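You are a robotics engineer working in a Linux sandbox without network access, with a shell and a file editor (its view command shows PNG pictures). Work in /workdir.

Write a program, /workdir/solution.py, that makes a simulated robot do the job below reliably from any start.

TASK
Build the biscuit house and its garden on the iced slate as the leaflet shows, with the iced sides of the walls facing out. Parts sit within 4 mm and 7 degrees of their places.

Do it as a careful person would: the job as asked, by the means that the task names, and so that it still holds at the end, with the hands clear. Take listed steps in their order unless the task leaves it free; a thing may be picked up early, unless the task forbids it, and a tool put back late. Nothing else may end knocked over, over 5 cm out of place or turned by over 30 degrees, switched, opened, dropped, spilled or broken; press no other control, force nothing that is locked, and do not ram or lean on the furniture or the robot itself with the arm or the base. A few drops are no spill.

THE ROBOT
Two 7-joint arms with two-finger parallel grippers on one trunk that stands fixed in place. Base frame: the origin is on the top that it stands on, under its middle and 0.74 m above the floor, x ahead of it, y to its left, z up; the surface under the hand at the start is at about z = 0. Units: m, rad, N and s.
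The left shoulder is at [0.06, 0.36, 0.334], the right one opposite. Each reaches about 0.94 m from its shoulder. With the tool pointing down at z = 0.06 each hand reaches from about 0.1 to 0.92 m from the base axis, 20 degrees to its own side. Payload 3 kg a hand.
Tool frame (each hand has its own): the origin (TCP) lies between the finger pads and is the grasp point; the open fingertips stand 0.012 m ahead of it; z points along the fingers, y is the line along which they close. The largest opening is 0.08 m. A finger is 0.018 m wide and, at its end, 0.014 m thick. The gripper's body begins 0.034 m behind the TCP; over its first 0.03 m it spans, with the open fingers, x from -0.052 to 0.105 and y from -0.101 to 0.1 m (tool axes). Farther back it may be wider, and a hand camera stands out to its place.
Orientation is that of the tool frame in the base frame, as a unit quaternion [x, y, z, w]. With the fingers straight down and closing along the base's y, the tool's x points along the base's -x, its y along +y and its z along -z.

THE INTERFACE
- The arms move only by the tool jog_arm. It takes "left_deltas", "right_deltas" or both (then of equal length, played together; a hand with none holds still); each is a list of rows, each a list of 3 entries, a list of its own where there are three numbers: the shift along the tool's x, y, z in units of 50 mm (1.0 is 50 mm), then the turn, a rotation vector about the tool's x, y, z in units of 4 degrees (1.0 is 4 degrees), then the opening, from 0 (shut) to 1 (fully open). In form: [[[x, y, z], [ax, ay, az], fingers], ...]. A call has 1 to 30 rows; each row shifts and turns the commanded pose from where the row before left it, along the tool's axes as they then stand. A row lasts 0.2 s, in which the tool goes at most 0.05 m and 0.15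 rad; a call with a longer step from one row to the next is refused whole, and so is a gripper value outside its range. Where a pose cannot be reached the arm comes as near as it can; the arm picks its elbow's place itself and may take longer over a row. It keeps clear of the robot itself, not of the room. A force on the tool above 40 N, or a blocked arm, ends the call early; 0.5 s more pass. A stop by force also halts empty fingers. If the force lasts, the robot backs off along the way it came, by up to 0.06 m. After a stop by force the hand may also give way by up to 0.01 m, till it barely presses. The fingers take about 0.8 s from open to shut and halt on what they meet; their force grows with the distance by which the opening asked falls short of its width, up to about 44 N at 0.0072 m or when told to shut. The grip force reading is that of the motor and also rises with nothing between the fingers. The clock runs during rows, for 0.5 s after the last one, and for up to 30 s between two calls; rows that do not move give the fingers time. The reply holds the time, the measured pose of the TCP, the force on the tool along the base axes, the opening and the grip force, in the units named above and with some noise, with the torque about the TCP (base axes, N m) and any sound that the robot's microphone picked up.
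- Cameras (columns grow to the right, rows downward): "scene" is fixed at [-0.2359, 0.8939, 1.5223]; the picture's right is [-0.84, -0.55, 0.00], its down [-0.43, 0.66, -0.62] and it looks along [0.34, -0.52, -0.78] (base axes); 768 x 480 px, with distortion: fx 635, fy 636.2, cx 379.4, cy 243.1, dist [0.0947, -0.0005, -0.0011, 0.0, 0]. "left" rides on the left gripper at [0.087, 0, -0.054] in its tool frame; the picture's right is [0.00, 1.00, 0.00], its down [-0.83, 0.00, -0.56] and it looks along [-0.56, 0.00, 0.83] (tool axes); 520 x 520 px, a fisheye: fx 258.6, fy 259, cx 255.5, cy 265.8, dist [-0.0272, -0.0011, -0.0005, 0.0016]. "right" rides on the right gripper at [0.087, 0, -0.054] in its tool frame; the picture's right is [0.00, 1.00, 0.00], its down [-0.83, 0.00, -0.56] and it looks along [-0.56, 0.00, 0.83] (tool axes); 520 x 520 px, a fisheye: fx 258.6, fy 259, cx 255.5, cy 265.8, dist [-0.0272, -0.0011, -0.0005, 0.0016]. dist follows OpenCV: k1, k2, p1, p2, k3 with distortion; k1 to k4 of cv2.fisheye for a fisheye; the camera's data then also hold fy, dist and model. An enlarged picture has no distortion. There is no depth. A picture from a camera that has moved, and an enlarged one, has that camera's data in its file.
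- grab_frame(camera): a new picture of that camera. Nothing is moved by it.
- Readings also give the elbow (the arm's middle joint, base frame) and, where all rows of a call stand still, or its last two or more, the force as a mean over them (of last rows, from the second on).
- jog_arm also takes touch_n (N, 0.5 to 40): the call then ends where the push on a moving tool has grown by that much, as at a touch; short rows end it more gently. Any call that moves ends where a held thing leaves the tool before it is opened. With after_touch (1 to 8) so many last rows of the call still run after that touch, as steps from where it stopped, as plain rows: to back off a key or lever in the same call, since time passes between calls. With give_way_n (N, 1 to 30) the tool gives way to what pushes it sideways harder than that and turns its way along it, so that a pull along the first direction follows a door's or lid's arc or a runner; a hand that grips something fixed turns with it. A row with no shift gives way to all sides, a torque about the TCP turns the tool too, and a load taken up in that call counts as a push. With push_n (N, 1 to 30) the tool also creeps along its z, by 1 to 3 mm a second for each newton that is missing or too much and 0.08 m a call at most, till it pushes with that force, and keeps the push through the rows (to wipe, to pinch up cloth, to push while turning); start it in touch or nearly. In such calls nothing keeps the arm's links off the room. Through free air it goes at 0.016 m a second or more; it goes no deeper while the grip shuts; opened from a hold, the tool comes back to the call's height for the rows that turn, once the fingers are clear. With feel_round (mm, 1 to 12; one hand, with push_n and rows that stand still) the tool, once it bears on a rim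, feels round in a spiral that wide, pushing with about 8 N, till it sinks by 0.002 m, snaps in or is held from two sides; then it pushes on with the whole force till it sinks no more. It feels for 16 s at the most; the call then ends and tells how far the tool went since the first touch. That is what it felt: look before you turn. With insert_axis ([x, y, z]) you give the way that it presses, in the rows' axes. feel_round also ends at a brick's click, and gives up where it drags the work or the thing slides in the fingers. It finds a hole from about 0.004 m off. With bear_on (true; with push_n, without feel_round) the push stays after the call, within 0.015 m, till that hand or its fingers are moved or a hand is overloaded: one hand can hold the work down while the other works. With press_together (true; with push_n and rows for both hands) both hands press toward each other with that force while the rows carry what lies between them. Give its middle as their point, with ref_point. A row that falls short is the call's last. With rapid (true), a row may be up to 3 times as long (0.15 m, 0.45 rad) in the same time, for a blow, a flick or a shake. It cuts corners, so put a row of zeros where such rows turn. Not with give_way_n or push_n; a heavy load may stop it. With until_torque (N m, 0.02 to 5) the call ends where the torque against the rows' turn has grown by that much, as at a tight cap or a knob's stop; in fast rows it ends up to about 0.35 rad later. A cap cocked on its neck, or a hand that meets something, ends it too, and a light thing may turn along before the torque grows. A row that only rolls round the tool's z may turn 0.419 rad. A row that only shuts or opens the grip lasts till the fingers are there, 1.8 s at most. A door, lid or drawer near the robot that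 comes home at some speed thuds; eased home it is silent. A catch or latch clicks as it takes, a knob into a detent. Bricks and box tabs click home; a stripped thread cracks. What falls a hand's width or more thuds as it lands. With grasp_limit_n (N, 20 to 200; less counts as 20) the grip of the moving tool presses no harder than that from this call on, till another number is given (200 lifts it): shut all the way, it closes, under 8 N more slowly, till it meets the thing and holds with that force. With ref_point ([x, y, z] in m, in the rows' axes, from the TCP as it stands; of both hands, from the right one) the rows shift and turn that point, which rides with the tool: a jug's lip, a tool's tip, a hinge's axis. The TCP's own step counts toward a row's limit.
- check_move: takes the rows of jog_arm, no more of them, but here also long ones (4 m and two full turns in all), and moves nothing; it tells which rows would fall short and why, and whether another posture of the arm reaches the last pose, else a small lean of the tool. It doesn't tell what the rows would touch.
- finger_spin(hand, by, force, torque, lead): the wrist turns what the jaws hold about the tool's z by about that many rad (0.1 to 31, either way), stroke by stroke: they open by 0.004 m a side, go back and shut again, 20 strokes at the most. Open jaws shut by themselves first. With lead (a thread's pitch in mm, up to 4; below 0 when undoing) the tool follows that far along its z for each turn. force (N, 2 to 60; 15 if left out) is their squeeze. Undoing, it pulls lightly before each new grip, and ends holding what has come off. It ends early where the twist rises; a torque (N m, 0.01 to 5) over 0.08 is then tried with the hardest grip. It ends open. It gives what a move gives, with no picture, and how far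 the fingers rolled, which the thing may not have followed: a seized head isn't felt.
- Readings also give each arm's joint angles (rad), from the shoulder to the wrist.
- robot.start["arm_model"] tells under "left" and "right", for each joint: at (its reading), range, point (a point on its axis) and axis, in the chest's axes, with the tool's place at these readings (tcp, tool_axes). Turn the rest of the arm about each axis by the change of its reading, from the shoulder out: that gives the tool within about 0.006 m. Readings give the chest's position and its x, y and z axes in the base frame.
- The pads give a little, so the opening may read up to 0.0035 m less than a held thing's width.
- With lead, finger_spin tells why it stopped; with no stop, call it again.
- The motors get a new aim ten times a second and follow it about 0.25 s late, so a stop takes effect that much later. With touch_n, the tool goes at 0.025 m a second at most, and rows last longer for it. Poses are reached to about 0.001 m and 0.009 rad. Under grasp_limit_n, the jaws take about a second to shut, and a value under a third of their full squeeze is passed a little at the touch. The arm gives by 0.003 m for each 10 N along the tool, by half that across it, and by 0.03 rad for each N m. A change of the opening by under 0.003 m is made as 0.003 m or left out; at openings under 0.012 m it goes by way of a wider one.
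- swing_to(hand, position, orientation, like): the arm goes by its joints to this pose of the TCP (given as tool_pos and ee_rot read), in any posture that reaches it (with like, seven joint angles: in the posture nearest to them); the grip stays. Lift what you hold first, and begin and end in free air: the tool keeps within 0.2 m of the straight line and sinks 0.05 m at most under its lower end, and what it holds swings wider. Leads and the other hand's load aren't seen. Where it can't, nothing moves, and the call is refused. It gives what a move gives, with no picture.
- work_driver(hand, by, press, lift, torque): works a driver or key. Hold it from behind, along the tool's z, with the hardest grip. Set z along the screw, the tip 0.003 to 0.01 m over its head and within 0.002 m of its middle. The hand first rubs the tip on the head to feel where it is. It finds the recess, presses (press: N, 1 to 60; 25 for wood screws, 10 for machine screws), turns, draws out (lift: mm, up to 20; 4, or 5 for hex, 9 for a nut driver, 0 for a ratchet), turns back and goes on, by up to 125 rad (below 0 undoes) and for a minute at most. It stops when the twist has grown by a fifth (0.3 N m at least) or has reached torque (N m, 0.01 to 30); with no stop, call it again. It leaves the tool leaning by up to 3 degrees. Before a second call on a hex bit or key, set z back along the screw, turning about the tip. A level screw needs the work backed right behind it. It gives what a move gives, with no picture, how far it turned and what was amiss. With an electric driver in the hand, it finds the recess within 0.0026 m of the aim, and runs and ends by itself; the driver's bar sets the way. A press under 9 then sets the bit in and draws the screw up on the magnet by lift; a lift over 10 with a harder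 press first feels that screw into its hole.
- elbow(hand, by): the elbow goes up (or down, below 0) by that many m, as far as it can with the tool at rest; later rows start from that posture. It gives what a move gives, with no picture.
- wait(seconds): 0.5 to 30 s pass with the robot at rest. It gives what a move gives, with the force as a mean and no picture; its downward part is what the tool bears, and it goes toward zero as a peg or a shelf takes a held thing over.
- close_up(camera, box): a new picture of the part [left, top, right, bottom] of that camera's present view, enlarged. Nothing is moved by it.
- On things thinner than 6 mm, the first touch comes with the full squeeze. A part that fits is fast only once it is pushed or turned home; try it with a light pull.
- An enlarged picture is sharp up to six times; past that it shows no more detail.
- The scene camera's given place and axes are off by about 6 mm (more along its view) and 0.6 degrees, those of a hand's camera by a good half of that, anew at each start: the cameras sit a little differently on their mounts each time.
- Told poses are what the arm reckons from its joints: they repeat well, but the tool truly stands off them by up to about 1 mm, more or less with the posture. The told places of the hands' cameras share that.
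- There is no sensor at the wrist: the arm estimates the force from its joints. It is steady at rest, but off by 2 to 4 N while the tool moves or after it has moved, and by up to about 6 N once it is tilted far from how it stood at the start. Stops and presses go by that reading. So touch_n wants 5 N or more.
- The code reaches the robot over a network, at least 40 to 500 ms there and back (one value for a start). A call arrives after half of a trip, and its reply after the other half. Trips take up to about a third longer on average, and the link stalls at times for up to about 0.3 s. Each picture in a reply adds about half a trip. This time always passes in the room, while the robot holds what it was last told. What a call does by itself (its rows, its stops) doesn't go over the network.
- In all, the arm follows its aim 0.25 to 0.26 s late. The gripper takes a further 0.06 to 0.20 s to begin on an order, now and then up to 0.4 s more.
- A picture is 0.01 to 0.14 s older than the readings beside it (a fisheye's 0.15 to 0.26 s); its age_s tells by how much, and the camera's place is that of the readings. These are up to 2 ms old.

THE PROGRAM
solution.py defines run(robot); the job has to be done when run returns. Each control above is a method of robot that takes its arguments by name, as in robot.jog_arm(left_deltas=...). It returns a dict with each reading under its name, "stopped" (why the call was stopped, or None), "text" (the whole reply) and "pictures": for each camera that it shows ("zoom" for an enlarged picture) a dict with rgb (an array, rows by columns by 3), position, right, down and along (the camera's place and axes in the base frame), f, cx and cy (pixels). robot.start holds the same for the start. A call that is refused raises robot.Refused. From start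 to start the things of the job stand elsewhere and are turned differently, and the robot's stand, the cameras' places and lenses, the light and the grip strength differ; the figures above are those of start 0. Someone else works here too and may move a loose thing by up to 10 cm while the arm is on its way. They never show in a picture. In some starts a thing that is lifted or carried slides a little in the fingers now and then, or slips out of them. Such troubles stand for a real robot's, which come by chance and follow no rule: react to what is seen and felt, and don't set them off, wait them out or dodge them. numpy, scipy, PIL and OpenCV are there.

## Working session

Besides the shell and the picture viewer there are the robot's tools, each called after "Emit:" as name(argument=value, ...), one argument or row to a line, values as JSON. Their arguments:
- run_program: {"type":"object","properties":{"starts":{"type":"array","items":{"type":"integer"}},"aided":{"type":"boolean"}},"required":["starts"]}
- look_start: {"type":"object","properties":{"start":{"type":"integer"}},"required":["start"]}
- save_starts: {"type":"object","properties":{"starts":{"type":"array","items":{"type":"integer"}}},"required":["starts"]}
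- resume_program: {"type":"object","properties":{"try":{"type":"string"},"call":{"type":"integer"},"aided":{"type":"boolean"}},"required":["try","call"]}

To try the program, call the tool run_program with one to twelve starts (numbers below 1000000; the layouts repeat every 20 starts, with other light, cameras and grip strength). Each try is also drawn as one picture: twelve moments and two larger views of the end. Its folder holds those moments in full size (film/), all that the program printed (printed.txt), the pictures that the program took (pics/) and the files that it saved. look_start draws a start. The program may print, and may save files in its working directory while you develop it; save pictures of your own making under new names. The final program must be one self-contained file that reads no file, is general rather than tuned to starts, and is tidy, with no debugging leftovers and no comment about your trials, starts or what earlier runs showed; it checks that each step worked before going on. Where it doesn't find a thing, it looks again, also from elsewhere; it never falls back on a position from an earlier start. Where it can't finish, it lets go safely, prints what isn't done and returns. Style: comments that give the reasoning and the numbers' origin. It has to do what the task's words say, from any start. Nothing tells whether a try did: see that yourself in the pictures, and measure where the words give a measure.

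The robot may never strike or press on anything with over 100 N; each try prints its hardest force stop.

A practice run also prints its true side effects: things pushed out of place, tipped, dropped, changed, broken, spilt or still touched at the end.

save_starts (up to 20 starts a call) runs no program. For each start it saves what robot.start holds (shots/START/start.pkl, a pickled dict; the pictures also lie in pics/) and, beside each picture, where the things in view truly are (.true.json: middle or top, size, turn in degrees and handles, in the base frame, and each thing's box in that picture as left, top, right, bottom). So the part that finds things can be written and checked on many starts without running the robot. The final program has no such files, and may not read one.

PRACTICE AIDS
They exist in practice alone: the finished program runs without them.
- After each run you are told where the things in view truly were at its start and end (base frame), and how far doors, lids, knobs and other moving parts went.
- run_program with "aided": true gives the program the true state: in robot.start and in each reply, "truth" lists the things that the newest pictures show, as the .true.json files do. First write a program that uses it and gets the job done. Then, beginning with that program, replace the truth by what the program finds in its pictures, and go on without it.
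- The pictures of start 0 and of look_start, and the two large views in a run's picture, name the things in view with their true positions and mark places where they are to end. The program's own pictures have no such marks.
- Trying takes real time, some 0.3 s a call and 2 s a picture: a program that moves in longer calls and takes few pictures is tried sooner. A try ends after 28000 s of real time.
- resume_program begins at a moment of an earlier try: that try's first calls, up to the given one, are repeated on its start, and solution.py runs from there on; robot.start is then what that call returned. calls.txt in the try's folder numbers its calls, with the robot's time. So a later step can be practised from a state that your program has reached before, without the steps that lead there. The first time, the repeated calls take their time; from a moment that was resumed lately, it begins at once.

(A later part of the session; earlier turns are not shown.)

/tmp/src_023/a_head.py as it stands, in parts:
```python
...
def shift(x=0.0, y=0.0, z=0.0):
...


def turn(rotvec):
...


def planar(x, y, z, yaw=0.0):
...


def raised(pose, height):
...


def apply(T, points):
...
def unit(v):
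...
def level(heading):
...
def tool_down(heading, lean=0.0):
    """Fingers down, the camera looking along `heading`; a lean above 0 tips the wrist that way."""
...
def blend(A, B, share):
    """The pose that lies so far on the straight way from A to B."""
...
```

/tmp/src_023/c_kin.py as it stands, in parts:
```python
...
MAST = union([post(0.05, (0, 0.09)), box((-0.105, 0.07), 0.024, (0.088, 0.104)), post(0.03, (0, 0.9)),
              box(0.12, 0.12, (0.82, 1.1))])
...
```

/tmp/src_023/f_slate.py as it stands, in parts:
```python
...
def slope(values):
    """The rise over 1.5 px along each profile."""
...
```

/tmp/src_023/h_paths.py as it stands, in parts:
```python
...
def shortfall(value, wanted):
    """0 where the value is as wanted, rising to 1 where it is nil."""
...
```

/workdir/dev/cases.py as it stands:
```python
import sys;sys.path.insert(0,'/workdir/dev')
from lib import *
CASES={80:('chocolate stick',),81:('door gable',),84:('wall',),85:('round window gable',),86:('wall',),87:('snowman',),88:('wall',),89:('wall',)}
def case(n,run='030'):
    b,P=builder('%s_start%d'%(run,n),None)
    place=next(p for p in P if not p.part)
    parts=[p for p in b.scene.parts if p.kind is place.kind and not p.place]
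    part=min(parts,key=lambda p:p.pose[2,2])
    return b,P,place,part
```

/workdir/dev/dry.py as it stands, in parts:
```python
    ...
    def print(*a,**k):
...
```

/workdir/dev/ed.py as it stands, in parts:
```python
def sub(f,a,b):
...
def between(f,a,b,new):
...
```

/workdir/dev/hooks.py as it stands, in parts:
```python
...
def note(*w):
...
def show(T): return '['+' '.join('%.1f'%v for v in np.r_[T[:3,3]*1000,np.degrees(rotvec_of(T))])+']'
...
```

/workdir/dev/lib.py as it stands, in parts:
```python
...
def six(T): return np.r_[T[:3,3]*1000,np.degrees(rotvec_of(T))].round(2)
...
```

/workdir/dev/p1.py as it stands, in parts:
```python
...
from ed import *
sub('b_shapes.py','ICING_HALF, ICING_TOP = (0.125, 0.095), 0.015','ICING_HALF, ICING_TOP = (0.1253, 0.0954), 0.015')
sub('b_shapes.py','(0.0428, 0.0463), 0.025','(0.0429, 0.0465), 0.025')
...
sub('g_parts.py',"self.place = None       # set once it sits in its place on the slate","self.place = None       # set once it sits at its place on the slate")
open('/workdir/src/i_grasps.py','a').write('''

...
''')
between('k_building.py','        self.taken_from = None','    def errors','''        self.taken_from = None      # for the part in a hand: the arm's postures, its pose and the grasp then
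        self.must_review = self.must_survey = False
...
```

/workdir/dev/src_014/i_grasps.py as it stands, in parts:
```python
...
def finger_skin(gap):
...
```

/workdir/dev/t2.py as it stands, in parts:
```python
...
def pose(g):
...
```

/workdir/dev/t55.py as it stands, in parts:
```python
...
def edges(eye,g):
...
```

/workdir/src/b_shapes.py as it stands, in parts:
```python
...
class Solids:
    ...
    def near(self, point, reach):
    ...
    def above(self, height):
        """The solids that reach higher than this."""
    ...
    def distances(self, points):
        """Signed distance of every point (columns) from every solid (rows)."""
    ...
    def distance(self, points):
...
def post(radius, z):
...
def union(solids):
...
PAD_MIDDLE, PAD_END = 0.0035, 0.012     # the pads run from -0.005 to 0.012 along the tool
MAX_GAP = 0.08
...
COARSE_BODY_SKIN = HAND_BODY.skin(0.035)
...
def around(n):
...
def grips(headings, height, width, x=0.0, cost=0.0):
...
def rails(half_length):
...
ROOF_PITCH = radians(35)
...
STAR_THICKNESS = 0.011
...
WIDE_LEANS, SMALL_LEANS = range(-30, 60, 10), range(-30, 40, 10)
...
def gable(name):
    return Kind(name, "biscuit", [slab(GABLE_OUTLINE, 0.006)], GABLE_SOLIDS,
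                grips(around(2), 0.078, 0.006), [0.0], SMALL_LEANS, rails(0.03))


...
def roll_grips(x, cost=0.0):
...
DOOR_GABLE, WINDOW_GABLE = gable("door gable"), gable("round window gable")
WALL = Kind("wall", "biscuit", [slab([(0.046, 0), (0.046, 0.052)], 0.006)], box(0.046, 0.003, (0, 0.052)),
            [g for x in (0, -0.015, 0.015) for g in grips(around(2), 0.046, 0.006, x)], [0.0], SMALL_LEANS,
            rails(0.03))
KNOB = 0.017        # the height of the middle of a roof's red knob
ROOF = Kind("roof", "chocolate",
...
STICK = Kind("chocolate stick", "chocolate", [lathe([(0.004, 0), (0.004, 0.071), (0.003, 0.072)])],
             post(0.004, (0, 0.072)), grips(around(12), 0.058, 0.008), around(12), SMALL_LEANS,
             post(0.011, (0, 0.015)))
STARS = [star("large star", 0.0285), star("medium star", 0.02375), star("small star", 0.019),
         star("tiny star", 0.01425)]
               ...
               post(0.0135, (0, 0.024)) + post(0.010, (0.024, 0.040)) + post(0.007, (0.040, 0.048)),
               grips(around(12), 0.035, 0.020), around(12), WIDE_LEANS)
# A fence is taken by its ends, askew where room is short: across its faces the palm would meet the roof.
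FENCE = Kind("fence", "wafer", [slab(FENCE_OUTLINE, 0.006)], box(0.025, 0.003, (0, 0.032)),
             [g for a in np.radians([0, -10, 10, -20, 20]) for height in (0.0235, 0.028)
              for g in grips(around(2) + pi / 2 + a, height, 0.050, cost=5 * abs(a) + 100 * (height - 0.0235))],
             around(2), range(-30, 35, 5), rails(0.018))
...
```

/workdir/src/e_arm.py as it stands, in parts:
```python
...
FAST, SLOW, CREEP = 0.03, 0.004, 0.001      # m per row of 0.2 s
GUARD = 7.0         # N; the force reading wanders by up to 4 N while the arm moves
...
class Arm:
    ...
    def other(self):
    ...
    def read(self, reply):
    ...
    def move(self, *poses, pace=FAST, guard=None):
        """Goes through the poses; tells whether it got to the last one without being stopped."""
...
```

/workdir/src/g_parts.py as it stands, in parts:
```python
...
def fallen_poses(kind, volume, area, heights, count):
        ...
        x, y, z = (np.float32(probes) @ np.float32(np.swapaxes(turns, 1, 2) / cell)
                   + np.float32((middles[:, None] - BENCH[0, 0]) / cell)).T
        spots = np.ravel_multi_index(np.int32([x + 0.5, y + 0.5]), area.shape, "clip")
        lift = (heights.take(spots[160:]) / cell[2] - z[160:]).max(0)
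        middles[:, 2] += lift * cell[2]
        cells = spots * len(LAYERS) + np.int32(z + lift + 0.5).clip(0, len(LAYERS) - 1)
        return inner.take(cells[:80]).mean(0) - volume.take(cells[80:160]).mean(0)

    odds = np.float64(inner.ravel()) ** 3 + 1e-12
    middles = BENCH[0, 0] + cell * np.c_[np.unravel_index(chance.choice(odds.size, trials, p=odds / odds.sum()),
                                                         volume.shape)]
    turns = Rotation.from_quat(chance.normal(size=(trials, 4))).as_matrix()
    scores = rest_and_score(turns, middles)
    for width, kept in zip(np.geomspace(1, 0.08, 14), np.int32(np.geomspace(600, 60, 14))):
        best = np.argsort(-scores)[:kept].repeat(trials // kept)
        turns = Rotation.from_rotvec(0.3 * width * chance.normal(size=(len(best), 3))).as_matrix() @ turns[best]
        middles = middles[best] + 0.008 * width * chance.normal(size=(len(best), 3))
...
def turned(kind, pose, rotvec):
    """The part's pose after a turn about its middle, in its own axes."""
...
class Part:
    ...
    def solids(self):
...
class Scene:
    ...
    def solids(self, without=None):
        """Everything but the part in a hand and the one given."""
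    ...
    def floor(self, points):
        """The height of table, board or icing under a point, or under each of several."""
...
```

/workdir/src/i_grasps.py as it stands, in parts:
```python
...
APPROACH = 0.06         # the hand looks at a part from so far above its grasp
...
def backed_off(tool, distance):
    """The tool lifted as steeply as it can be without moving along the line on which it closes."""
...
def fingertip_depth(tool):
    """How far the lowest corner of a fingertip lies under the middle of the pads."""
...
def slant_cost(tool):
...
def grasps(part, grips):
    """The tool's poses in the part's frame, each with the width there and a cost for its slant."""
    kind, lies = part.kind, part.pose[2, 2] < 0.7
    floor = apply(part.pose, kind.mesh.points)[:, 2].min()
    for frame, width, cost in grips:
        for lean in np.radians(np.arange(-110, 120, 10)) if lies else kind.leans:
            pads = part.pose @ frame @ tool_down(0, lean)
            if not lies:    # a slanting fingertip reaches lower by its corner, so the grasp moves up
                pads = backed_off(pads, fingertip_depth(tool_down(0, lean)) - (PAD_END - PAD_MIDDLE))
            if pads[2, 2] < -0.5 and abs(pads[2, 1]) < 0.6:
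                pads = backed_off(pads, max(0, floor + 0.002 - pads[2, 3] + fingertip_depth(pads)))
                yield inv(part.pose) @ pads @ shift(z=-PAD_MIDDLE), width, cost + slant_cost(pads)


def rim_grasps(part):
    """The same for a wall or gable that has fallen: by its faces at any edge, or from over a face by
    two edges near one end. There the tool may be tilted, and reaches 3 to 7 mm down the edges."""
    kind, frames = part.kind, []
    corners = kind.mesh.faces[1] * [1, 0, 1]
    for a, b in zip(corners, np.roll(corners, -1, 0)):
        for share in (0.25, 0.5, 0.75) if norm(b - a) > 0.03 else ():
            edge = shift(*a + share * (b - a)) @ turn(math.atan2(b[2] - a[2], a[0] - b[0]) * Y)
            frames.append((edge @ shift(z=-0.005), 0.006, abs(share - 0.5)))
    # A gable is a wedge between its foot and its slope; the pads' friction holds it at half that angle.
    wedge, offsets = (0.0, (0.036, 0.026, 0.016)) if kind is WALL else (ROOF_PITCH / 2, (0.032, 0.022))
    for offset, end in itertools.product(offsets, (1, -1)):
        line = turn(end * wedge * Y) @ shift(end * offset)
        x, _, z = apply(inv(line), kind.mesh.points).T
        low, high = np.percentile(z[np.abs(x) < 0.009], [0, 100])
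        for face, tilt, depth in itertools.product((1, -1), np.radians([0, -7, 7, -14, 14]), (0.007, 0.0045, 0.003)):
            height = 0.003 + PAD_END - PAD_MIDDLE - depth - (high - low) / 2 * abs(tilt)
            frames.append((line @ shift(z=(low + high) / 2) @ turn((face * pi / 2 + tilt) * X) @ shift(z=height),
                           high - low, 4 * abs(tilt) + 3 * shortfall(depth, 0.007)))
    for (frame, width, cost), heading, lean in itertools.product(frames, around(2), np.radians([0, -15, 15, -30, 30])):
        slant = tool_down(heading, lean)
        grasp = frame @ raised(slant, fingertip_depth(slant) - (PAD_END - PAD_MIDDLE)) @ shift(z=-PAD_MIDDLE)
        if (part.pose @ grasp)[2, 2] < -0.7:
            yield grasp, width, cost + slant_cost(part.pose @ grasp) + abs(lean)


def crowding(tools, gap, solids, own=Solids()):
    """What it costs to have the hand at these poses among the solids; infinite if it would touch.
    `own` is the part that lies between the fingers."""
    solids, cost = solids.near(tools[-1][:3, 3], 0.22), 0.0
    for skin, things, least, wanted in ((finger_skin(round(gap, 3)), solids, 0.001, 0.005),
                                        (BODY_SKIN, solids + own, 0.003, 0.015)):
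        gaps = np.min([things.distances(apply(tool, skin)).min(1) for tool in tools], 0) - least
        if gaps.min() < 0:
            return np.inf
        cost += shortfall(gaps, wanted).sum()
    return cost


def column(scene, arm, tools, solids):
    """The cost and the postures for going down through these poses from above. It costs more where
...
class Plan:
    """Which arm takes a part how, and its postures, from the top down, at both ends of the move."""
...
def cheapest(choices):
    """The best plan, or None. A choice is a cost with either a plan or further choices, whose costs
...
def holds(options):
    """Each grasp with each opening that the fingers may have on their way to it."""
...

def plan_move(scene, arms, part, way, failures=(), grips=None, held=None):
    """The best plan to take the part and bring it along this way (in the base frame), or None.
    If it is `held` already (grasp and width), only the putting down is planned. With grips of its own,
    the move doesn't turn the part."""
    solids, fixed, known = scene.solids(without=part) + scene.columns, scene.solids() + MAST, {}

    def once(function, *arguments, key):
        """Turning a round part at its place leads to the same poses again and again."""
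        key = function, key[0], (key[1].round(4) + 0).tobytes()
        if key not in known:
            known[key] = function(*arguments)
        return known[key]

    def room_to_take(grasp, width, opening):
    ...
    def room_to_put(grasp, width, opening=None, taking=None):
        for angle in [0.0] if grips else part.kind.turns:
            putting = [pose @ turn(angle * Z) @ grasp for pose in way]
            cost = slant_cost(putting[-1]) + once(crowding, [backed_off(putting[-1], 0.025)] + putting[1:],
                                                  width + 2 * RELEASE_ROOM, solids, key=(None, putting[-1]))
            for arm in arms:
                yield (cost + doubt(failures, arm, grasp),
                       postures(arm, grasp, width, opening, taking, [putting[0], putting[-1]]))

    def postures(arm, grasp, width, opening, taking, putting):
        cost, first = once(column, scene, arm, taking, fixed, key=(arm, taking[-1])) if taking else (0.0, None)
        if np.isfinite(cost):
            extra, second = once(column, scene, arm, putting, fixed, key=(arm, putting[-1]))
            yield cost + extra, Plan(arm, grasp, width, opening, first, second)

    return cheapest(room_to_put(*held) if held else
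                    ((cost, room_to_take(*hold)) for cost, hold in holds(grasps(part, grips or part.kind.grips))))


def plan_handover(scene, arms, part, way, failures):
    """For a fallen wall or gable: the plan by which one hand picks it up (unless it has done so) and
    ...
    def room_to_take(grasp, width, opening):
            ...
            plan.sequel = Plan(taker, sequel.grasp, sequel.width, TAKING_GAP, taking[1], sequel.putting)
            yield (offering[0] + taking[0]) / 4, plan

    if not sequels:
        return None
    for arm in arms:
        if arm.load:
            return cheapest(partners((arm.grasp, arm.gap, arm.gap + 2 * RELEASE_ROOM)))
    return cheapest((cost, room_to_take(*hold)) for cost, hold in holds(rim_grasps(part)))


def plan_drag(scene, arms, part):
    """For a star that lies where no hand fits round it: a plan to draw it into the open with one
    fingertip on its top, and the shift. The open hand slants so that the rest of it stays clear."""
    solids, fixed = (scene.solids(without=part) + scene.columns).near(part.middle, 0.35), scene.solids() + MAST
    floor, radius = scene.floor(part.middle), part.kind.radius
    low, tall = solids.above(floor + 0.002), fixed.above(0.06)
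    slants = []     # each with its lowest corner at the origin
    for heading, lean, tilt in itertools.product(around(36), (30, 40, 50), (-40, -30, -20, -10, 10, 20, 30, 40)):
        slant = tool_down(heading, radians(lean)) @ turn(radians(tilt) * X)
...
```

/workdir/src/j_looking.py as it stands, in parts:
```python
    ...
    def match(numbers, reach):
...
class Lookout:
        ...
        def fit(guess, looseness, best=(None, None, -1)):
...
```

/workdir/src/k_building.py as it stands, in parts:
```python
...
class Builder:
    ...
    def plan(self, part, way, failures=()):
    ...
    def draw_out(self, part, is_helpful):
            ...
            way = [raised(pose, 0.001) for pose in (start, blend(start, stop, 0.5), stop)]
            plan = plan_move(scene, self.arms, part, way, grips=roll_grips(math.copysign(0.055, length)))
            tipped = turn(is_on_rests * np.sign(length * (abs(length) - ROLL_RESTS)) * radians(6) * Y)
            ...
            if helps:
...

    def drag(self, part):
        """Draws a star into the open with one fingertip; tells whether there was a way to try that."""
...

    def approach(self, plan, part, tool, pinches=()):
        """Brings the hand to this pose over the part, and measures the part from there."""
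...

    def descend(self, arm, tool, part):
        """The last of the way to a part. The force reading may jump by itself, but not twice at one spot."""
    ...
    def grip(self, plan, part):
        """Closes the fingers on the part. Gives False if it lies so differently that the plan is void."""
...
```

View /workdir/pics/m.png

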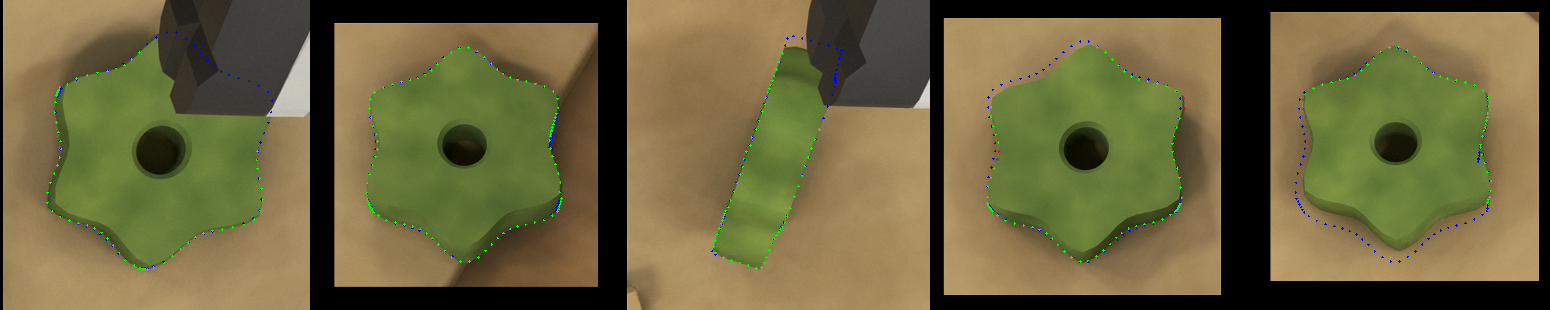

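```bash
cd /workdir && python - <<'E'
import re,glob,collections
for d in sorted(glob.glob('runs/02[13]_*')+glob.glob('runs/030_*')):
    L=open(d+'/log.txt').read().splitlines()
    try:T={int(l.split()[0]):l for l in open(d+'/trace.txt')}
    except: continue
    out=collections.defaultdict(list)
    for l in L:
        m=re.match(r' *(\d+) (PLAN|STAGE|MEND) (\w+) star .*?(left|right).*\[([^\]]*)\]',l)
        if m:
            c=int(m[1]);g=[]
            for k in range(c,c+45):
                if k in T and T[k].split()[4]==m[4]:
                    x=re.findall(r' (0\.\d+) \[',T[k])
                    if x:g.append(float(x[-1]))
            w={'large':.0493,'medium':.0411,'small':.0329,'tiny':.0247}[m[3]]
            h=[]
            for x in g:
                if .6*w<x<w+.001:h.append(x)
                elif h:break
            z=float(m[5].split()[2])
            if h: out[m[3]].append('%s%.0f:%.1f>%.1f'%(m[2][0],z,1000*(h[0]-w),1000*(h[-1]-w)))
    if out:print(d[5:],dict(out))
E
```

```text
021_start48 {'large': ['P16:-1.2>-1.2']}
021_start52 {'large': ['P15:-1.2>-1.2'], 'medium': ['P17:-3.0>-3.0'], 'small': ['P16:-2.6>-2.6'], 'tiny': ['P17:-2.1>-2.5']}
021_start54 {'large': ['P15:-2.8>-2.8']}
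021_start58 {'large': ['P16:-3.1>-3.1'], 'medium': ['P16:-0.9>-0.9'], 'small': ['P16:-2.6>-3.2']}
021_start59 {'large': ['P14:-3.1>-3.1'], 'medium': ['P17:-2.9>-3.9'], 'small': ['P14:-2.2>-2.2'], 'tiny': ['P16:-2.0>-2.0']}
021_start60 {'large': ['P16:-3.0>-3.1'], 'medium': ['P17:-4.1>-4.1'], 'small': ['P17:-2.7>-2.7']}
021_start65 {'large': ['P14:-2.8>-2.8'], 'medium': ['P17:-2.6>-3.7', 'P17:-3.7>-3.8'], 'small': ['P17:-2.3>-2.2'], 'tiny': ['P15:-1.7>-1.8']}
023_start67 {'large': ['P16:-3.1>-4.2'], 'medium': ['P14:-2.6>-2.6'], 'small': ['P14:-2.5>-2.5'], 'tiny': ['P17:-0.9>-0.9']}
023_start70 {'large': ['P15:-3.1>-3.1'], 'medium': ['P17:-3.1>-5.1'], 'small': ['P15:-2.5>-2.5'], 'tiny': ['P14:-1.9>-1.9']}
023_start71 {'large': ['P14:-2.8>-2.8'], 'medium': ['P17:-2.6>-3.0'], 'small': ['P17:-2.5>-2.5'], 'tiny': ['P17:-2.0>-2.7']}
023_start72 {'large': ['P15:-1.1>-1.1'], 'medium': ['P16:-1.0>-1.0'], 'small': ['P16:-2.2>-2.4'], 'tiny': ['P17:-1.9>-1.9']}
023_start74 {'large': ['P15:-2.9>-2.9'], 'medium': ['S16:-2.9>-2.9', 'P15:-2.6>-2.6', 'P14:-2.6>-4.0'], 'small': ['P14:-1.9>-2.3'], 'tiny': ['P17:-2.0>-2.0']}
023_start77 {'large': ['P17:-1.0>-1.0']}
030_start82 {'small': ['S17:-2.9>-3.0'], 'medium': ['S17:-1.2>-1.2']}
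030_start87 {'large': ['P16:-2.9>-3.0'], 'medium': ['P14:-2.4>-2.4'], 'small': ['P14:-2.1>-2.1'], 'tiny': ['P17:-0.9>-0.9']}
030_start97 {'large': ['P17:-1.3>-1.5'], 'medium': ['P16:-4.0>-4.8', 'P17:-3.0>-6.3', 'P16:-4.3>-5.7']}
```

```bash
cd /workdir && cp -r src /tmp/src_before_031 && cat > /tmp/e.py <<'E'
import sys;sys.path.insert(0,'/workdir/dev')
from ed import *
# grips
sub('b_shapes.py','''                grips(around(2), 0.078, 0.006), [0.0], SMALL_LEANS, rails(0.03))''',
'''                [g for x in (0, -0.02, 0.02) for g in grips(around(2), 0.078 - 0.6 * abs(x), 0.006, x, 25 * abs(x))],
                [0.0], SMALL_LEANS, rails(0.03))''')
sub('b_shapes.py','''            [g for x in (0, -0.015, 0.015) for g in grips(around(2), 0.046, 0.006, x)], [0.0], SMALL_LEANS,
            rails(0.03))''','''            [g for x in (0, -0.015, 0.015, -0.03, 0.03) for g in grips(around(2), 0.046, 0.006, x, 600 * x * x)],
            [0.0], SMALL_LEANS, rails(0.03))''')
sub('b_shapes.py','''grips(around(12), 0.058, 0.008), around(12), SMALL_LEANS,
             post(0.011, (0, 0.015)))''','''grips(around(12), 0.058, 0.008) + grips(around(12), 0.036, 0.008, cost=1.5),
             around(12), SMALL_LEANS, post(0.011, (0, 0.015)))''')
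sub('b_shapes.py','''grips(around(12), 0.035, 0.020), around(12), WIDE_LEANS)''','''grips(around(12), 0.035, 0.020) + grips(around(12), 0.014, 0.027, cost=1.5), around(12), WIDE_LEANS)''')
sub('i_grasps.py','''                pads = backed_off(pads, max(0, floor + 0.002 - pads[2, 3] + fingertip_depth(pads)))
                yield inv(part.pose) @ pads @ shift(z=-PAD_MIDDLE), width, cost + slant_cost(pads)
''','''                # The fingertips stay 2 mm off the floor. Beside a step they reach only 3 mm past the grip.
                least, most = max(0, floor + 0.002 - pads[2, 3] + fingertip_depth(pads)), fingertip_depth(pads) - 0.003
                for extra, rise in enumerate([least, most] if lies and most > least else [least]):
                    yield (inv(part.pose) @ backed_off(pads, rise) @ shift(z=-PAD_MIDDLE), width,
                           cost + extra + slant_cost(pads))
''')
between('i_grasps.py','def rim_grasps','def crowding','''def rim_grasps(part):
    """The same for a wall or gable that has fallen: by its faces at any edge, or from over a face by
    two edges. There the tool may be tilted, and reaches 3 to 10 mm down the edges."""
    kind, frames, leans = part.kind, [], np.radians([0, -7, 7, -15, 15, -30, 30, -45, 45])
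    corners = kind.mesh.faces[1] * [1, 0, 1]
    for a, b in zip(corners, np.roll(corners, -1, 0)):
        for share, lean in itertools.product((0.25, 0.5, 0.75) if norm(b - a) > 0.03 else (), leans[[0, 3, 4, 5, 6]]):
            edge = shift(*a + share * (b - a)) @ turn(math.atan2(b[2] - a[2], a[0] - b[0]) * Y)
            frames.append((edge @ shift(z=-0.005), lean, 0.006, abs(share - 0.5)))
    # A gable is a wedge between its foot and its slope. The pads hold it at half that angle, with
    # their inner edges alone, which an outward lean raises.
    wedge, offsets = (0.0, (0.036, 0.026, 0.016, 0.006)) if kind is WALL else (ROOF_PITCH / 2, (0.032, 0.022))
    for offset, end in itertools.product(offsets, (1, -1)):
        line = turn(end * wedge * Y) @ shift(end * offset)
        x, _, z = apply(inv(line), kind.mesh.points).T
        low, high = np.percentile(z[np.abs(x) < 0.009], [0, 100])
        for tilt, lean, depth in itertools.product(leans[:5], leans, (0.010, 0.007, 0.0045, 0.003)):
            height = 0.003 + PAD_END - PAD_MIDDLE - depth - (high - low) / 2 * abs(tilt)
            frame = line @ shift(z=(low + high) / 2) @ turn((tilt - math.copysign(pi / 2, part.pose[2, 1])) * X)
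            bite = depth - bool(wedge) * 0.018 * max(0.0, math.sin(end * lean))
            if 0.0029 < bite < 0.008:
                frames.append((frame @ shift(z=height), lean, high - low, 4 * abs(tilt) + 4 * shortfall(bite, 0.007)))
    for (frame, lean, width, cost), heading in itertools.product(frames, around(2)):
        slant = turn(lean * Y) @ tool_down(heading)
        grasp = frame @ raised(slant, fingertip_depth(slant) - (PAD_END - PAD_MIDDLE)) @ shift(z=-PAD_MIDDLE)
        if (part.pose @ grasp)[2, 2] < -0.6:
            yield grasp, width, cost + slant_cost(part.pose @ grasp) + abs(lean)


''')
sub('i_grasps.py','''def plan_move(scene, arms, part, way, failures=(), grips=None, held=None):''','''def plan_move(scene, arms, part, way, failures=(), options=None, held=None):''')
sub('i_grasps.py','''only the putting down is planned. With grips of its own,
    the move doesn't turn the part."""
''','''only the putting down is planned. With `options` for
    the grasp, the move doesn't turn the part."""
    strays = union(other.solids for other in scene.parts if other is not part and not other.place)
    if any(strays.distance(apply(pose, part.kind.skin)).min() < 0 for pose in way):
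        return None
''')
sub('i_grasps.py','[0.0] if grips else part.kind.turns','[0.0] if options else part.kind.turns')
sub('i_grasps.py','holds(grasps(part, grips or part.kind.grips))))','holds(options or grasps(part, part.kind.grips))))')
sub('k_building.py','grips=roll_grips(math.copysign(0.055, length)))','options=grasps(part, roll_grips(math.copysign(0.055, length))))')
E
python /tmp/e.py; cat > /tmp/c.py <<'E'
import sys;sys.path.insert(0,'/workdir/dev')
from cases import *
for n in (81,84,85,86,87,88,89):
    b,P,place,part=case(n);sc=b.scene
    t=time.time();d=b.plan(part,place.way);p=part.kind.colours=='biscuit' and plan_handover(sc,b.arms,part,sc.slate@place.way,())
    print(n,d and d.cost,p and (round(p.cost,2),p.arm.hand,six(p.grasp),six(p.sequel.grasp)),round(time.time()-t))
    if not p and part.kind.colours=='biscuit':
        S=sc.solids(without=part)+sc.columns
        G=[(round(c,1),six(g)[:3].round().tolist(),w) for g,w,c in rim_grasps(part) if np.isfinite(crowding([backed_off(part.pose@g,d) for d in(.025,0)],min(.08,w+.006),S,part.solids))]
        print('  ',len(G),sorted(G)[:4])
        print('  ',[(a.hand,six(g)[[0,4]].round().tolist()) for g,w,_ in grasps(Part(part.kind,np.eye(4)),part.kind.grips) for a in b.arms if plan_move(sc,[a],part,sc.slate@place.way,held=(g,w))][:20:2])
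E
export OMP_NUM_THREADS=1; python /tmp/c.py | sed 's/np.float64//g'
```

```text
81 None None 6
   0 []
   [('left', [-2.0, 150.0]), ('left', [-1.0, 160.0]), ('left', [-1.0, 170.0]), ('left', [-0.0, 180.0]), ('left', [1.0, -170.0]), ('left', [1.0, -160.0]), ('left', [2.0, -150.0]), ('left', [2.0, 0.0]), ('left', [1.0, 0.0]), ('left', [1.0, 0.0])]
84 None None 39
   425 [((0.3), [-26.0, 8.0, 26.0], (0.052)), ((0.3), [-26.0, 9.0, 26.0], (0.052)), ((0.3), [-16.0, 8.0, 26.0], (0.052)), ((0.3), [-16.0, 9.0, 26.0], (0.052))]
   [('left', [-1.0, 160.0]), ('left', [-1.0, 170.0]), ('left', [-0.0, 180.0]), ('left', [1.0, -170.0]), ('left', [1.0, -160.0]), ('left', [1.0, 0.0]), ('left', [1.0, 0.0]), ('left', [0.0, 0.0]), ('left', [-1.0, -0.0]), ('left', [-1.0, -0.0])]
85 None None 7
   0 []
   [('left', [-2.0, 150.0]), ('left', [-1.0, 160.0]), ('left', [-1.0, 170.0]), ('left', [-0.0, 180.0]), ('left', [1.0, -170.0]), ('left', [1.0, -160.0]), ('left', [2.0, -150.0]), ('left', [2.0, 0.0]), ('left', [1.0, 0.0]), ('left', [1.0, 0.0])]
86 None None 9
   0 []
   [('left', [-1.0, 160.0]), ('left', [-1.0, 170.0]), ('left', [-0.0, 180.0]), ('left', [1.0, -170.0]), ('left', [1.0, -160.0]), ('right', [1.0, 0.0]), ('right', [1.0, 0.0]), ('right', [0.0, 0.0]), ('right', [-1.0, -0.0]), ('right', [-1.0, -0.0])]
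87 None False 1
88 None None 19
   56 [((0.4), [-25.0, 10.0, 26.0], (0.052)), ((0.4), [-25.0, 10.0, 26.0], (0.052)), ((0.8), [-25.0, 7.0, 27.0], (0.052)), ((0.8), [-25.0, 7.0, 27.0], (0.052))]
   [('left', [-1.0, 170.0]), ('left', [-0.0, 180.0]), ('left', [1.0, -170.0]), ('left', [1.0, -160.0]), ('left', [1.0, 0.0]), ('left', [1.0, 0.0]), ('left', [0.0, 0.0]), ('left', [-1.0, -0.0]), ('left', [-1.0, -0.0]), ('left', [-15.0, 180.0])]
89 None None 27
   256 [((0.1), [-26.0, -9.0, 26.0], (0.052)), ((0.1), [-26.0, -9.0, 26.0], (0.052)), ((0.1), [-26.0, -8.0, 26.0], (0.052)), ((0.1), [-26.0, -8.0, 26.0], (0.052))]
   [('left', [-1.0, 160.0]), ('left', [-1.0, 170.0]), ('left', [-0.0, 180.0]), ('left', [1.0, -170.0]), ('left', [1.0, -160.0]), ('left', [1.0, 0.0]), ('left', [1.0, 0.0]), ('left', [0.0, 0.0]), ('left', [-1.0, -0.0]), ('left', [-1.0, -0.0])]
```

```bash
cd /workdir && cat > /tmp/c.py <<'E'
import sys;sys.path.insert(0,'/workdir/dev')
from cases import *
import lib,collections
C=collections.Counter()
def ch(choices):
    heap, order = [(0.0, 0, choices)], itertools.count(1)
    while heap:
        cost, _, choice = heapq.heappop(heap)
        if isinstance(choice, Plan):
            choice.cost = cost
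            return choice
        C[choice.__qualname__.replace('.<locals>','')]+=1
        for extra, further in choice:
            if np.isfinite(extra): heapq.heappush(heap, (cost + extra, next(order), further))
lib.cheapest=ch
for n in (89,87):
    b,P,place,part=case(n);sc=b.scene;C.clear()
    p=plan_handover(sc,b.arms,part,sc.slate@place.way,()) if n!=87 else b.plan(part,place.way)
    print(n,C,[a.gap for a in b.arms])
E
export OMP_NUM_THREADS=1; python /tmp/c.py | sed 's/np.float64//g'; grep -E "OFFER|TAKE" runs/030_start82/log.txt
```

```text
89 Counter({'plan_handover.room_to_take': 3840, 'plan_handover.partners': 514, 'plan_move.room_to_put': 140, 'plan_move.postures': 48, 'plan_handover.<genexpr>': 1}) [0.0801, 0.0801]
87 Counter({'plan_move.room_to_take': 304, 'plan_move.<genexpr>': 1}) [0.08, 0.08]
 302 OFFER wall left 4.99 [-37.8 13.4 26.0 87.8 23.5 23.5] [1.2 -0.0 51.9 -177.3 0.0 31.3]
 312 TAKE 2.85 [-39.3 11.9 26.3 88.3 25.5 25.8] [1.2 -0.0 51.9 -177.3 0.0 31.3]
```

```bash
cd /workdir && cat > /tmp/e.py <<'E'
import sys;sys.path.insert(0,'/workdir/dev')
from ed import *
sub('i_grasps.py','(0.036, 0.026, 0.016, 0.006)','(0.036, 0.022, 0.008)')
sub('i_grasps.py','''    return cheapest((cost, room_to_take(*hold)) for cost, hold in holds(rim_grasps(part)))
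''','''    # Only a hand whose palm is off the biscuit's middle leaves room for the other.
    return cheapest((cost, room_to_take(*hold)) for cost, hold in holds(rim_grasps(part))
                    if abs(apply(hold[0], -0.06 * Z)[0]) > 0.04 or hold[0][2, 2] > 0.5)
''')
between('i_grasps.py','def plan_drag',None,'''def plan_shove(scene, arms, part):
    """For a part that lies where no hand fits round it: a plan to move it into the open with a
    fingertip, and the shift. A flat star is drawn by its top; anything else is pushed from behind.
    The hand slants so that the rest of it stays clear."""
    solids, fixed = (scene.solids(without=part) + scene.columns).near(part.middle, 0.35), scene.solids() + MAST
    points, radius = apply(part.pose, part.kind.mesh.points), part.kind.radius
    low, tall = solids.above(points[:, 2].min() + 0.002), (scene.solids(without=part) + MAST).above(0.06)
    slants = []     # each with its lowest corner at the origin; a square fingertip pushes straightest
    for heading, lean, (tilt, gap) in itertools.product(
            around(24), (0, 15, 30, 40, 50), [(0, 0)] + [(s * a, MAX_GAP) for s in (1, -1) for a in (10, 20, 30, 40)]):
        slant = tool_down(heading, radians(lean)) @ turn(radians(tilt) * X)
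        corners = apply(slant, finger_skin(gap))
        lowest = corners[corners[:, 2].argmin()]
        slants.append((shift(*-lowest) @ slant, gap, corners - lowest, slant_cost(slant) + abs(math.sin(2 * heading)) / 3))

    def openness(step):
        """Beyond 0.2 from the arms' columns, 0.11 from other tall things and 0.03 from low ones, a hand is free."""
        over = part.middle + step + 0.06 * Z
        return (min(0.2, scene.columns.distance(over)) + min(0.11, tall.distance(over))
                + 2 * min(0.03, low.distance(points + step).min()))

    def gain(step):
        gaps = np.array([low.distances(points + share * step).min(1) for share in np.linspace(0, 1, 12)])
        end = part.middle + step
        is_free = (gaps > np.minimum(gaps[0], 0.002) - 0.001).all() and end[1] + 2 * radius < scene.left_edge
        falls = scene.floor(end) < scene.floor(part.middle)
        return is_free * (openness(step) - openness(0 * step) - 0.1 * norm(step) - 0.04 * falls)

    def touches(step, spot, depth):
        """The fingertip comes down at the spot, or so deep behind it."""
        frame = planar(*spot, math.atan2(step[1], step[0]))
        for slant, gap, corners, cost in slants:
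            tip = corners[corners[:, 2] < depth + 0.0005]
            x, y, _ = tip[tip[:, 0] > tip[:, 0].max() - 0.001].mean(0) if depth else tip.mean(0)
            tool = frame @ shift(-x, -y, -depth) @ slant
            if solids.distance(apply(tool, COARSE_BODY_SKIN)).min() > 0.003 \\
                    and not (depth and part.solids.distance(apply(tool, finger_skin(gap))).min() < 0.002):
                yield cost, room([raised(tool, APPROACH), tool, shift(*step) @ tool], gap)

    def spots(step):
        forward = unit(step)
        along, aside = ((points - part.middle) @ axis for axis in (forward, np.cross(Z, forward)))
        for side in (0, 1, -1):
            if is_drawn(part):      # pressed ahead of its middle, it trails behind instead of swerving
                for ahead in (0.4, 0.6):
                    spot = part.middle + apply(turn(0.8 * side * Z), ahead * radius * forward) + STAR_THICKNESS / 2 * Z
                    yield 2 * ahead + abs(side) / 2, touches(step, spot, 0)
            elif (strip := np.abs(aside - 0.3 * side * radius) < 0.005).any():
                rear = points[strip & (along < along[strip].min() + 0.004)]
                for depth in (0.012, 0.006, 0.004):
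                    spot = np.r_[rear[:, :2].mean(0), rear[:, 2].max()] - 0.007 * forward
                    yield abs(side) + 2 * shortfall(depth, 0.012), touches(step, spot, depth)

    def room(tools, gap):
        between = [blend(*tools[1:], share) for share in np.linspace(0, 1, 8)]
        yield crowding(tools[:1] + between, gap, solids), postures(tools, gap)

    def postures(tools, gap):
        for arm in arms:
            cost, chain = column(scene, arm, tools, fixed)
            yield cost, Plan(arm, inv(part.pose) @ tools[1], None, gap, chain)

    ways = [step for length in (0.03, 0.06, 0.10, 0.15)
            for step in sorted((length * level(heading) for heading in around(24)), key=gain)[-3:]]
    for step in sorted(ways, key=gain, reverse=True):
        if gain(step) > 0.005 and (plan := cheapest(spots(step))):
            return plan, step
    return None, None


def is_drawn(part):
    return part.kind in STARS and part.pose[2, 2] > 0.9
''')
sub('i_grasps.py','''        gaps = np.min([things.distances(apply(tool, skin)).min(1) for tool in tools], 0) - least
        if gaps.min() < 0:
            return np.inf
''','''        gaps = np.inf
        for tool in tools[::-1]:
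            gaps = np.minimum(gaps, things.distances(apply(tool, skin)).min(1) - least)
            if gaps.min() < 0:
                return np.inf
''')
between('k_building.py','    def drag(self, part):','    def approach','''    def shove(self, part):
        """Moves a part into the open with a fingertip; tells whether there was a way to try that."""
        plan, step = plan_shove(self.scene, self.arms, part)
        if not plan:
            return False
        note("SHOVE", part.kind.name, plan.arm.hand, round(plan.cost, 2), step.round(3), show(part.pose @ plan.grasp), plan.opening)
        arm, planned, middle = plan.arm, part.pose @ plan.grasp, part.middle
        self.approach(plan, part, raised(planned, APPROACH))
        tool = shift(*part.middle - middle) @ planned
        self.descend(arm, raised(tool, 0.008 * is_drawn(part)), part)
        if is_drawn(part):
            arm.move(raised(tool, -0.004), pace=CREEP, guard=GUARD)
            note(" touch", show(inv(shift(*tool[:3, 3])) @ shift(*arm.pose[:3, 3])))
            tool = raised(arm.pose, -0.0012)        # about 5 N, by the arm's give
        arm.move(tool, shift(*step) @ tool, pace=SLOW, guard=GUARD * (3 if is_drawn(part) else 1))
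        part.pose = shift(*arm.pose[:2, 3] - tool[:2, 3]) @ part.pose
        arm.move(shift(*0.01 * Z - 0.003 * unit(step)) @ arm.pose, pace=SLOW)
        arm.move(raised(arm.pose, APPROACH))
        self.must_review = self.must_survey = True
        return True

''')
E
python /tmp/e.py; cat > /tmp/c.py <<'E'
import sys;sys.path.insert(0,'/workdir/dev')
from cases import *
for n in (81,84,85,185,86,87,88,89):
    b,P,place,part=case(n%100);sc=b.scene
    if n>100: sc.parts=[p for p in sc.parts if p.kind is not DOOR_GABLE]
    t=time.time();p,step=plan_shove(sc,b.arms,part)
    print(n,part.middle.round(3),p and (round(p.cost,2),p.arm.hand,step.round(3),six(part.pose@p.grasp)[:3],(part.pose@p.grasp)[:3,2].round(2),p.opening),round(time.time()-t),flush=True)
E
export OMP_NUM_THREADS=1; python /tmp/c.py | sed 's/np.float64//g;s/array//g'
```

```text
81 [0.367 0.19  0.041] ((0.26), 'left', ([-0.015, -0.026,  0.   ]), ([417.91, 277.63,  68.72]), ([-0.13,  0.28, -0.95]), 0.08) 4
84 [0.366 0.048 0.046] None 1
85 [0.451 0.27  0.021] ((3.42), 'left', ([0.015, 0.026, 0.   ]), ([412.92, 175.4 ,  56.6 ]), ([-0.35, -0.42, -0.84]), 0.08) 14
185 [0.451 0.27  0.021] ((2.32), 'right', ([0.015, 0.026, 0.   ]), ([403.82, 177.83,  55.58]), ([-0.13, -0.48, -0.87]), 0.08) 14
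86 [0.38  0.134 0.029] None 55
87 [ 0.456 -0.1    0.013] ((3.46), 'right', ([0.  , 0.03, 0.  ]), ([ 441.86, -169.27,   49.56]), ([ 0.15, -0.39, -0.91]), 0.08) 20
88 [0.366 0.24  0.018] ((0.78), 'left', ([-0.021,  0.021,  0.   ]), ([362.  , 210.97,  36.7 ]), ([-0.3 , -0.43, -0.85]), 0.08) 6
89 [0.42  0.173 0.017] None 1
```

```bash
cd /workdir && cat > /tmp/e.py <<'E'
import sys;sys.path.insert(0,'/workdir/dev')
from ed import *
sub('i_grasps.py','''def crowding(''','''def any_grasps(part):
    return rim_grasps(part) if part.kind in PANELS and not part.is_upright else grasps(part, part.kind.grips)


def lying_flat(part):
    """The part's pose after its flat side, if it is a fallen panel, has been turned level."""
    normal = part.pose[:3, 1] * np.sign(part.pose[2, 1])
    tilt = unit(np.cross(normal, Z)) * math.acos(min(1.0, normal[2])) * (part.kind in PANELS)
    return turned(part.kind, part.pose, tilt @ part.pose[:3, :3])


def crowding(''')
sub('b_shapes.py','KNOB = 0.017 ','PANELS = DOOR_GABLE, WINDOW_GABLE, WALL\nKNOB = 0.017 ')
between('i_grasps.py','def plan_shove',None,'''def plan_shove(scene, arms, part):
    """For a part that lies where no hand fits round it: a plan to move it into the open with a
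    fingertip, and the shift. The fingertip pushes from behind, as deep as the plan's width says, or
    (width 0) draws a flat part by its top. The hand slants so that the rest of it stays clear."""
    others, fixed, radius = scene.solids(without=part), scene.solids() + MAST, part.kind.radius
    solids, points = (others + scene.columns).near(part.middle, 0.35), apply(part.pose, part.kind.mesh.points)
    low, tall = solids.above(points[:, 2].min() + 0.002), (others + MAST).above(0.06)
    normal = part.pose[:3, 2] if part.kind in STARS else part.pose[:3, 1] * (part.kind in (*PANELS, FENCE))
    flat = Part(part.kind, lying_flat(part))
    options = [(grasp, width) for grasp, width, cost in any_grasps(flat) if cost < 1.8]
    hands = np.array([apply(flat.pose @ grasp, np.r_[COARSE_BODY_SKIN, finger_skin(round(width + 0.006, 3), 0.05)])
                      for grasp, width in options[::len(options) // 60 + 1]]).reshape(len(options[::len(options) // 60 + 1]), -1, 3)
    slants = []     # each with its lowest corner at the origin; a square fingertip pushes straightest
    for heading, lean, tilt in itertools.product(around(24), (0, 15, 30, 40, 50), range(-40, 50, 10)):
        slant, gap = tool_down(heading, radians(lean)) @ turn(radians(tilt) * X), MAX_GAP * bool(tilt)
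        corners = apply(slant, finger_skin(gap))
        lowest = corners[corners[:, 2].argmin()]
        slants.append((shift(*-lowest) @ slant, gap, corners - lowest, slant_cost(slant) + abs(math.sin(2 * heading)) / 3))

    def openness(step):
        """Beyond 0.2 from the arms' columns, 0.11 from other tall things and 0.03 from low ones, a hand is
        free. It counts most if some grasps would fit."""
        over = part.middle + step + 0.06 * Z
        return (min(0.2, scene.columns.distance(over)) + min(0.11, tall.distance(over))
                + min(0.03, low.distance(points + step).min())
                + 0.2 * np.sqrt(np.mean(low.distance(hands + step).min(1) > 0.003)))

    def gain(step):
        gaps = np.array([low.distances(points + share * step).min(1) for share in np.linspace(0, 1, 12)])
        end = part.middle + step
        if (gaps < np.minimum(gaps[0], 0.002) - 0.001).any() or end[1] + 2 * radius > scene.left_edge:
            return 0.0
        return openness(step) - at_first - 0.3 * norm(step) - 0.04 * (scene.floor(end) < scene.floor(part.middle))

    def spots(step):
        forward = unit(step)
        along, aside = ((points - part.middle) @ axis for axis in (forward, np.cross(Z, forward)))
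        for side in (0, 1, -1):
            # Pressed ahead of its middle, a part trails behind the fingertip instead of swerving.
            for ahead in (0.4, 0.6) if abs(normal[2]) > 0.95 else ():
                offset = apply(turn(0.8 * side * Z), ahead * min(along.max(), aside.max()) * forward)
                top = ((points - part.middle) @ normal).max() - offset @ normal / normal[2]
                yield ahead + abs(side) / 2, touches(step, part.middle + offset + top * Z, 0)
            if (strip := np.abs(aside - 0.3 * side * radius) < 0.005).any():
                rear = points[strip & (along < along[strip].min() + 0.004)]
                for depth in (0.012, 0.006, 0.004):
                    spot = np.r_[rear[:, :2].mean(0), rear[:, 2].max()] - 0.007 * forward
                    yield 10 * norm(step) + abs(side) + shortfall(depth, 0.012), touches(step, spot, depth)

    def touches(step, spot, depth):
        frame = planar(*spot, math.atan2(step[1], step[0]))
        for slant, gap, corners, cost in slants if solids.distance(spot - depth * Z) > 0.001 else ():
            tip = corners[corners[:, 2] < depth + 0.0005]
            x, y, _ = tip[tip[:, 0] > tip[:, 0].max() - 0.001].mean(0) if depth else tip.mean(0)
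            yield cost, room(frame @ shift(-x, -y, -depth) @ slant, step, depth, gap)

    def room(tool, step, depth, gap):
        tools = [raised(tool, APPROACH)] + [shift(*share * step) @ tool for share in np.linspace(0, 1, 8)]
        if solids.distance(apply(tool, COARSE_BODY_SKIN)).min() > 0.003 \\
                and part.solids.distance(apply(tool, finger_skin(gap))).min() > (0.002 if depth else -0.002):
            yield crowding(tools, gap, solids), postures(tools[:2] + tools[-1:], depth, gap)

    def postures(tools, depth, gap):
        for arm in arms:
            cost, chain = column(scene, arm, tools, fixed)
            yield cost, Plan(arm, inv(part.pose) @ tools[1], depth, gap, chain)

    at_first = openness(np.zeros(3))
    ways = [step for length in (0.03, 0.06, 0.10, 0.15)
            for step in sorted((length * level(heading) for heading in around(24)), key=gain)[-3:]]
    for step in sorted(ways, key=gain, reverse=True):
        if gain(step) > 0.005 and (plan := cheapest(spots(step))):
            return plan, step
    return None, None
''')
sub('i_grasps.py',']]).reshape(len(options[::len(options) // 60 + 1]), -1, 3)',']])')
sub('i_grasps.py','''    options = [(grasp, width) for grasp, width, cost in any_grasps(flat) if cost < 1.8]
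''','''    options = [(grasp, width) for grasp, width, cost in any_grasps(flat) if cost < 1.8]
    if not options:
        return None, None
''')
sub('k_building.py','''part.pose @ plan.grasp, part.middle
''','''part.pose @ plan.grasp, part.middle
        is_on_top = not plan.width
''')
s=open('/workdir/src/k_building.py').read().replace('is_drawn(part)','is_on_top');open('/workdir/src/k_building.py','w').write(s)
E
python /tmp/e.py; export OMP_NUM_THREADS=1; python /tmp/c.py | sed 's/np.float64//g;s/array//g'
```

```text
81 [0.367 0.19  0.041] ((0.56), 'left', ([-0.015, -0.026,  0.   ]), ([417.91, 277.63,  68.72]), ([-0.13,  0.28, -0.95]), 0.08) 3
84 [0.366 0.048 0.046] None 1
85 [0.451 0.27  0.021] ((0.8), 'left', ([0.021, 0.021, 0.   ]), ([482.09, 235.61,  47.87]), ([ 0.04, -0.17, -0.98]), 0.08) 5
185 [0.451 0.27  0.021] ((0.49), 'left', ([0.015, 0.026, 0.   ]), ([415.56, 314.23,  46.85]), ([-0.15,  0.09, -0.98]), 0.08) 2
86 [0.38  0.134 0.029] ((1.44), 'right', ([0.  , 0.15, 0.  ]), ([396.8 , 196.76,  55.13]), ([ 0.29,  0.1 , -0.95]), 0.08) 14
87 [ 0.456 -0.1    0.013] ((1.39), 'left', ([-0.029,  0.008,  0.   ]), ([ 478.94, -156.06,   35.34]), ([ 0.49, -0.17, -0.85]), 0.08) 6
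88 [0.366 0.24  0.018] ((0.73), 'right', ([-0.042,  0.042,  0.   ]), ([389.42, 216.26,  39.89]), ([ 0.12, -0.12, -0.98]), 0.08) 9
89 [0.42  0.173 0.017] None 1
```

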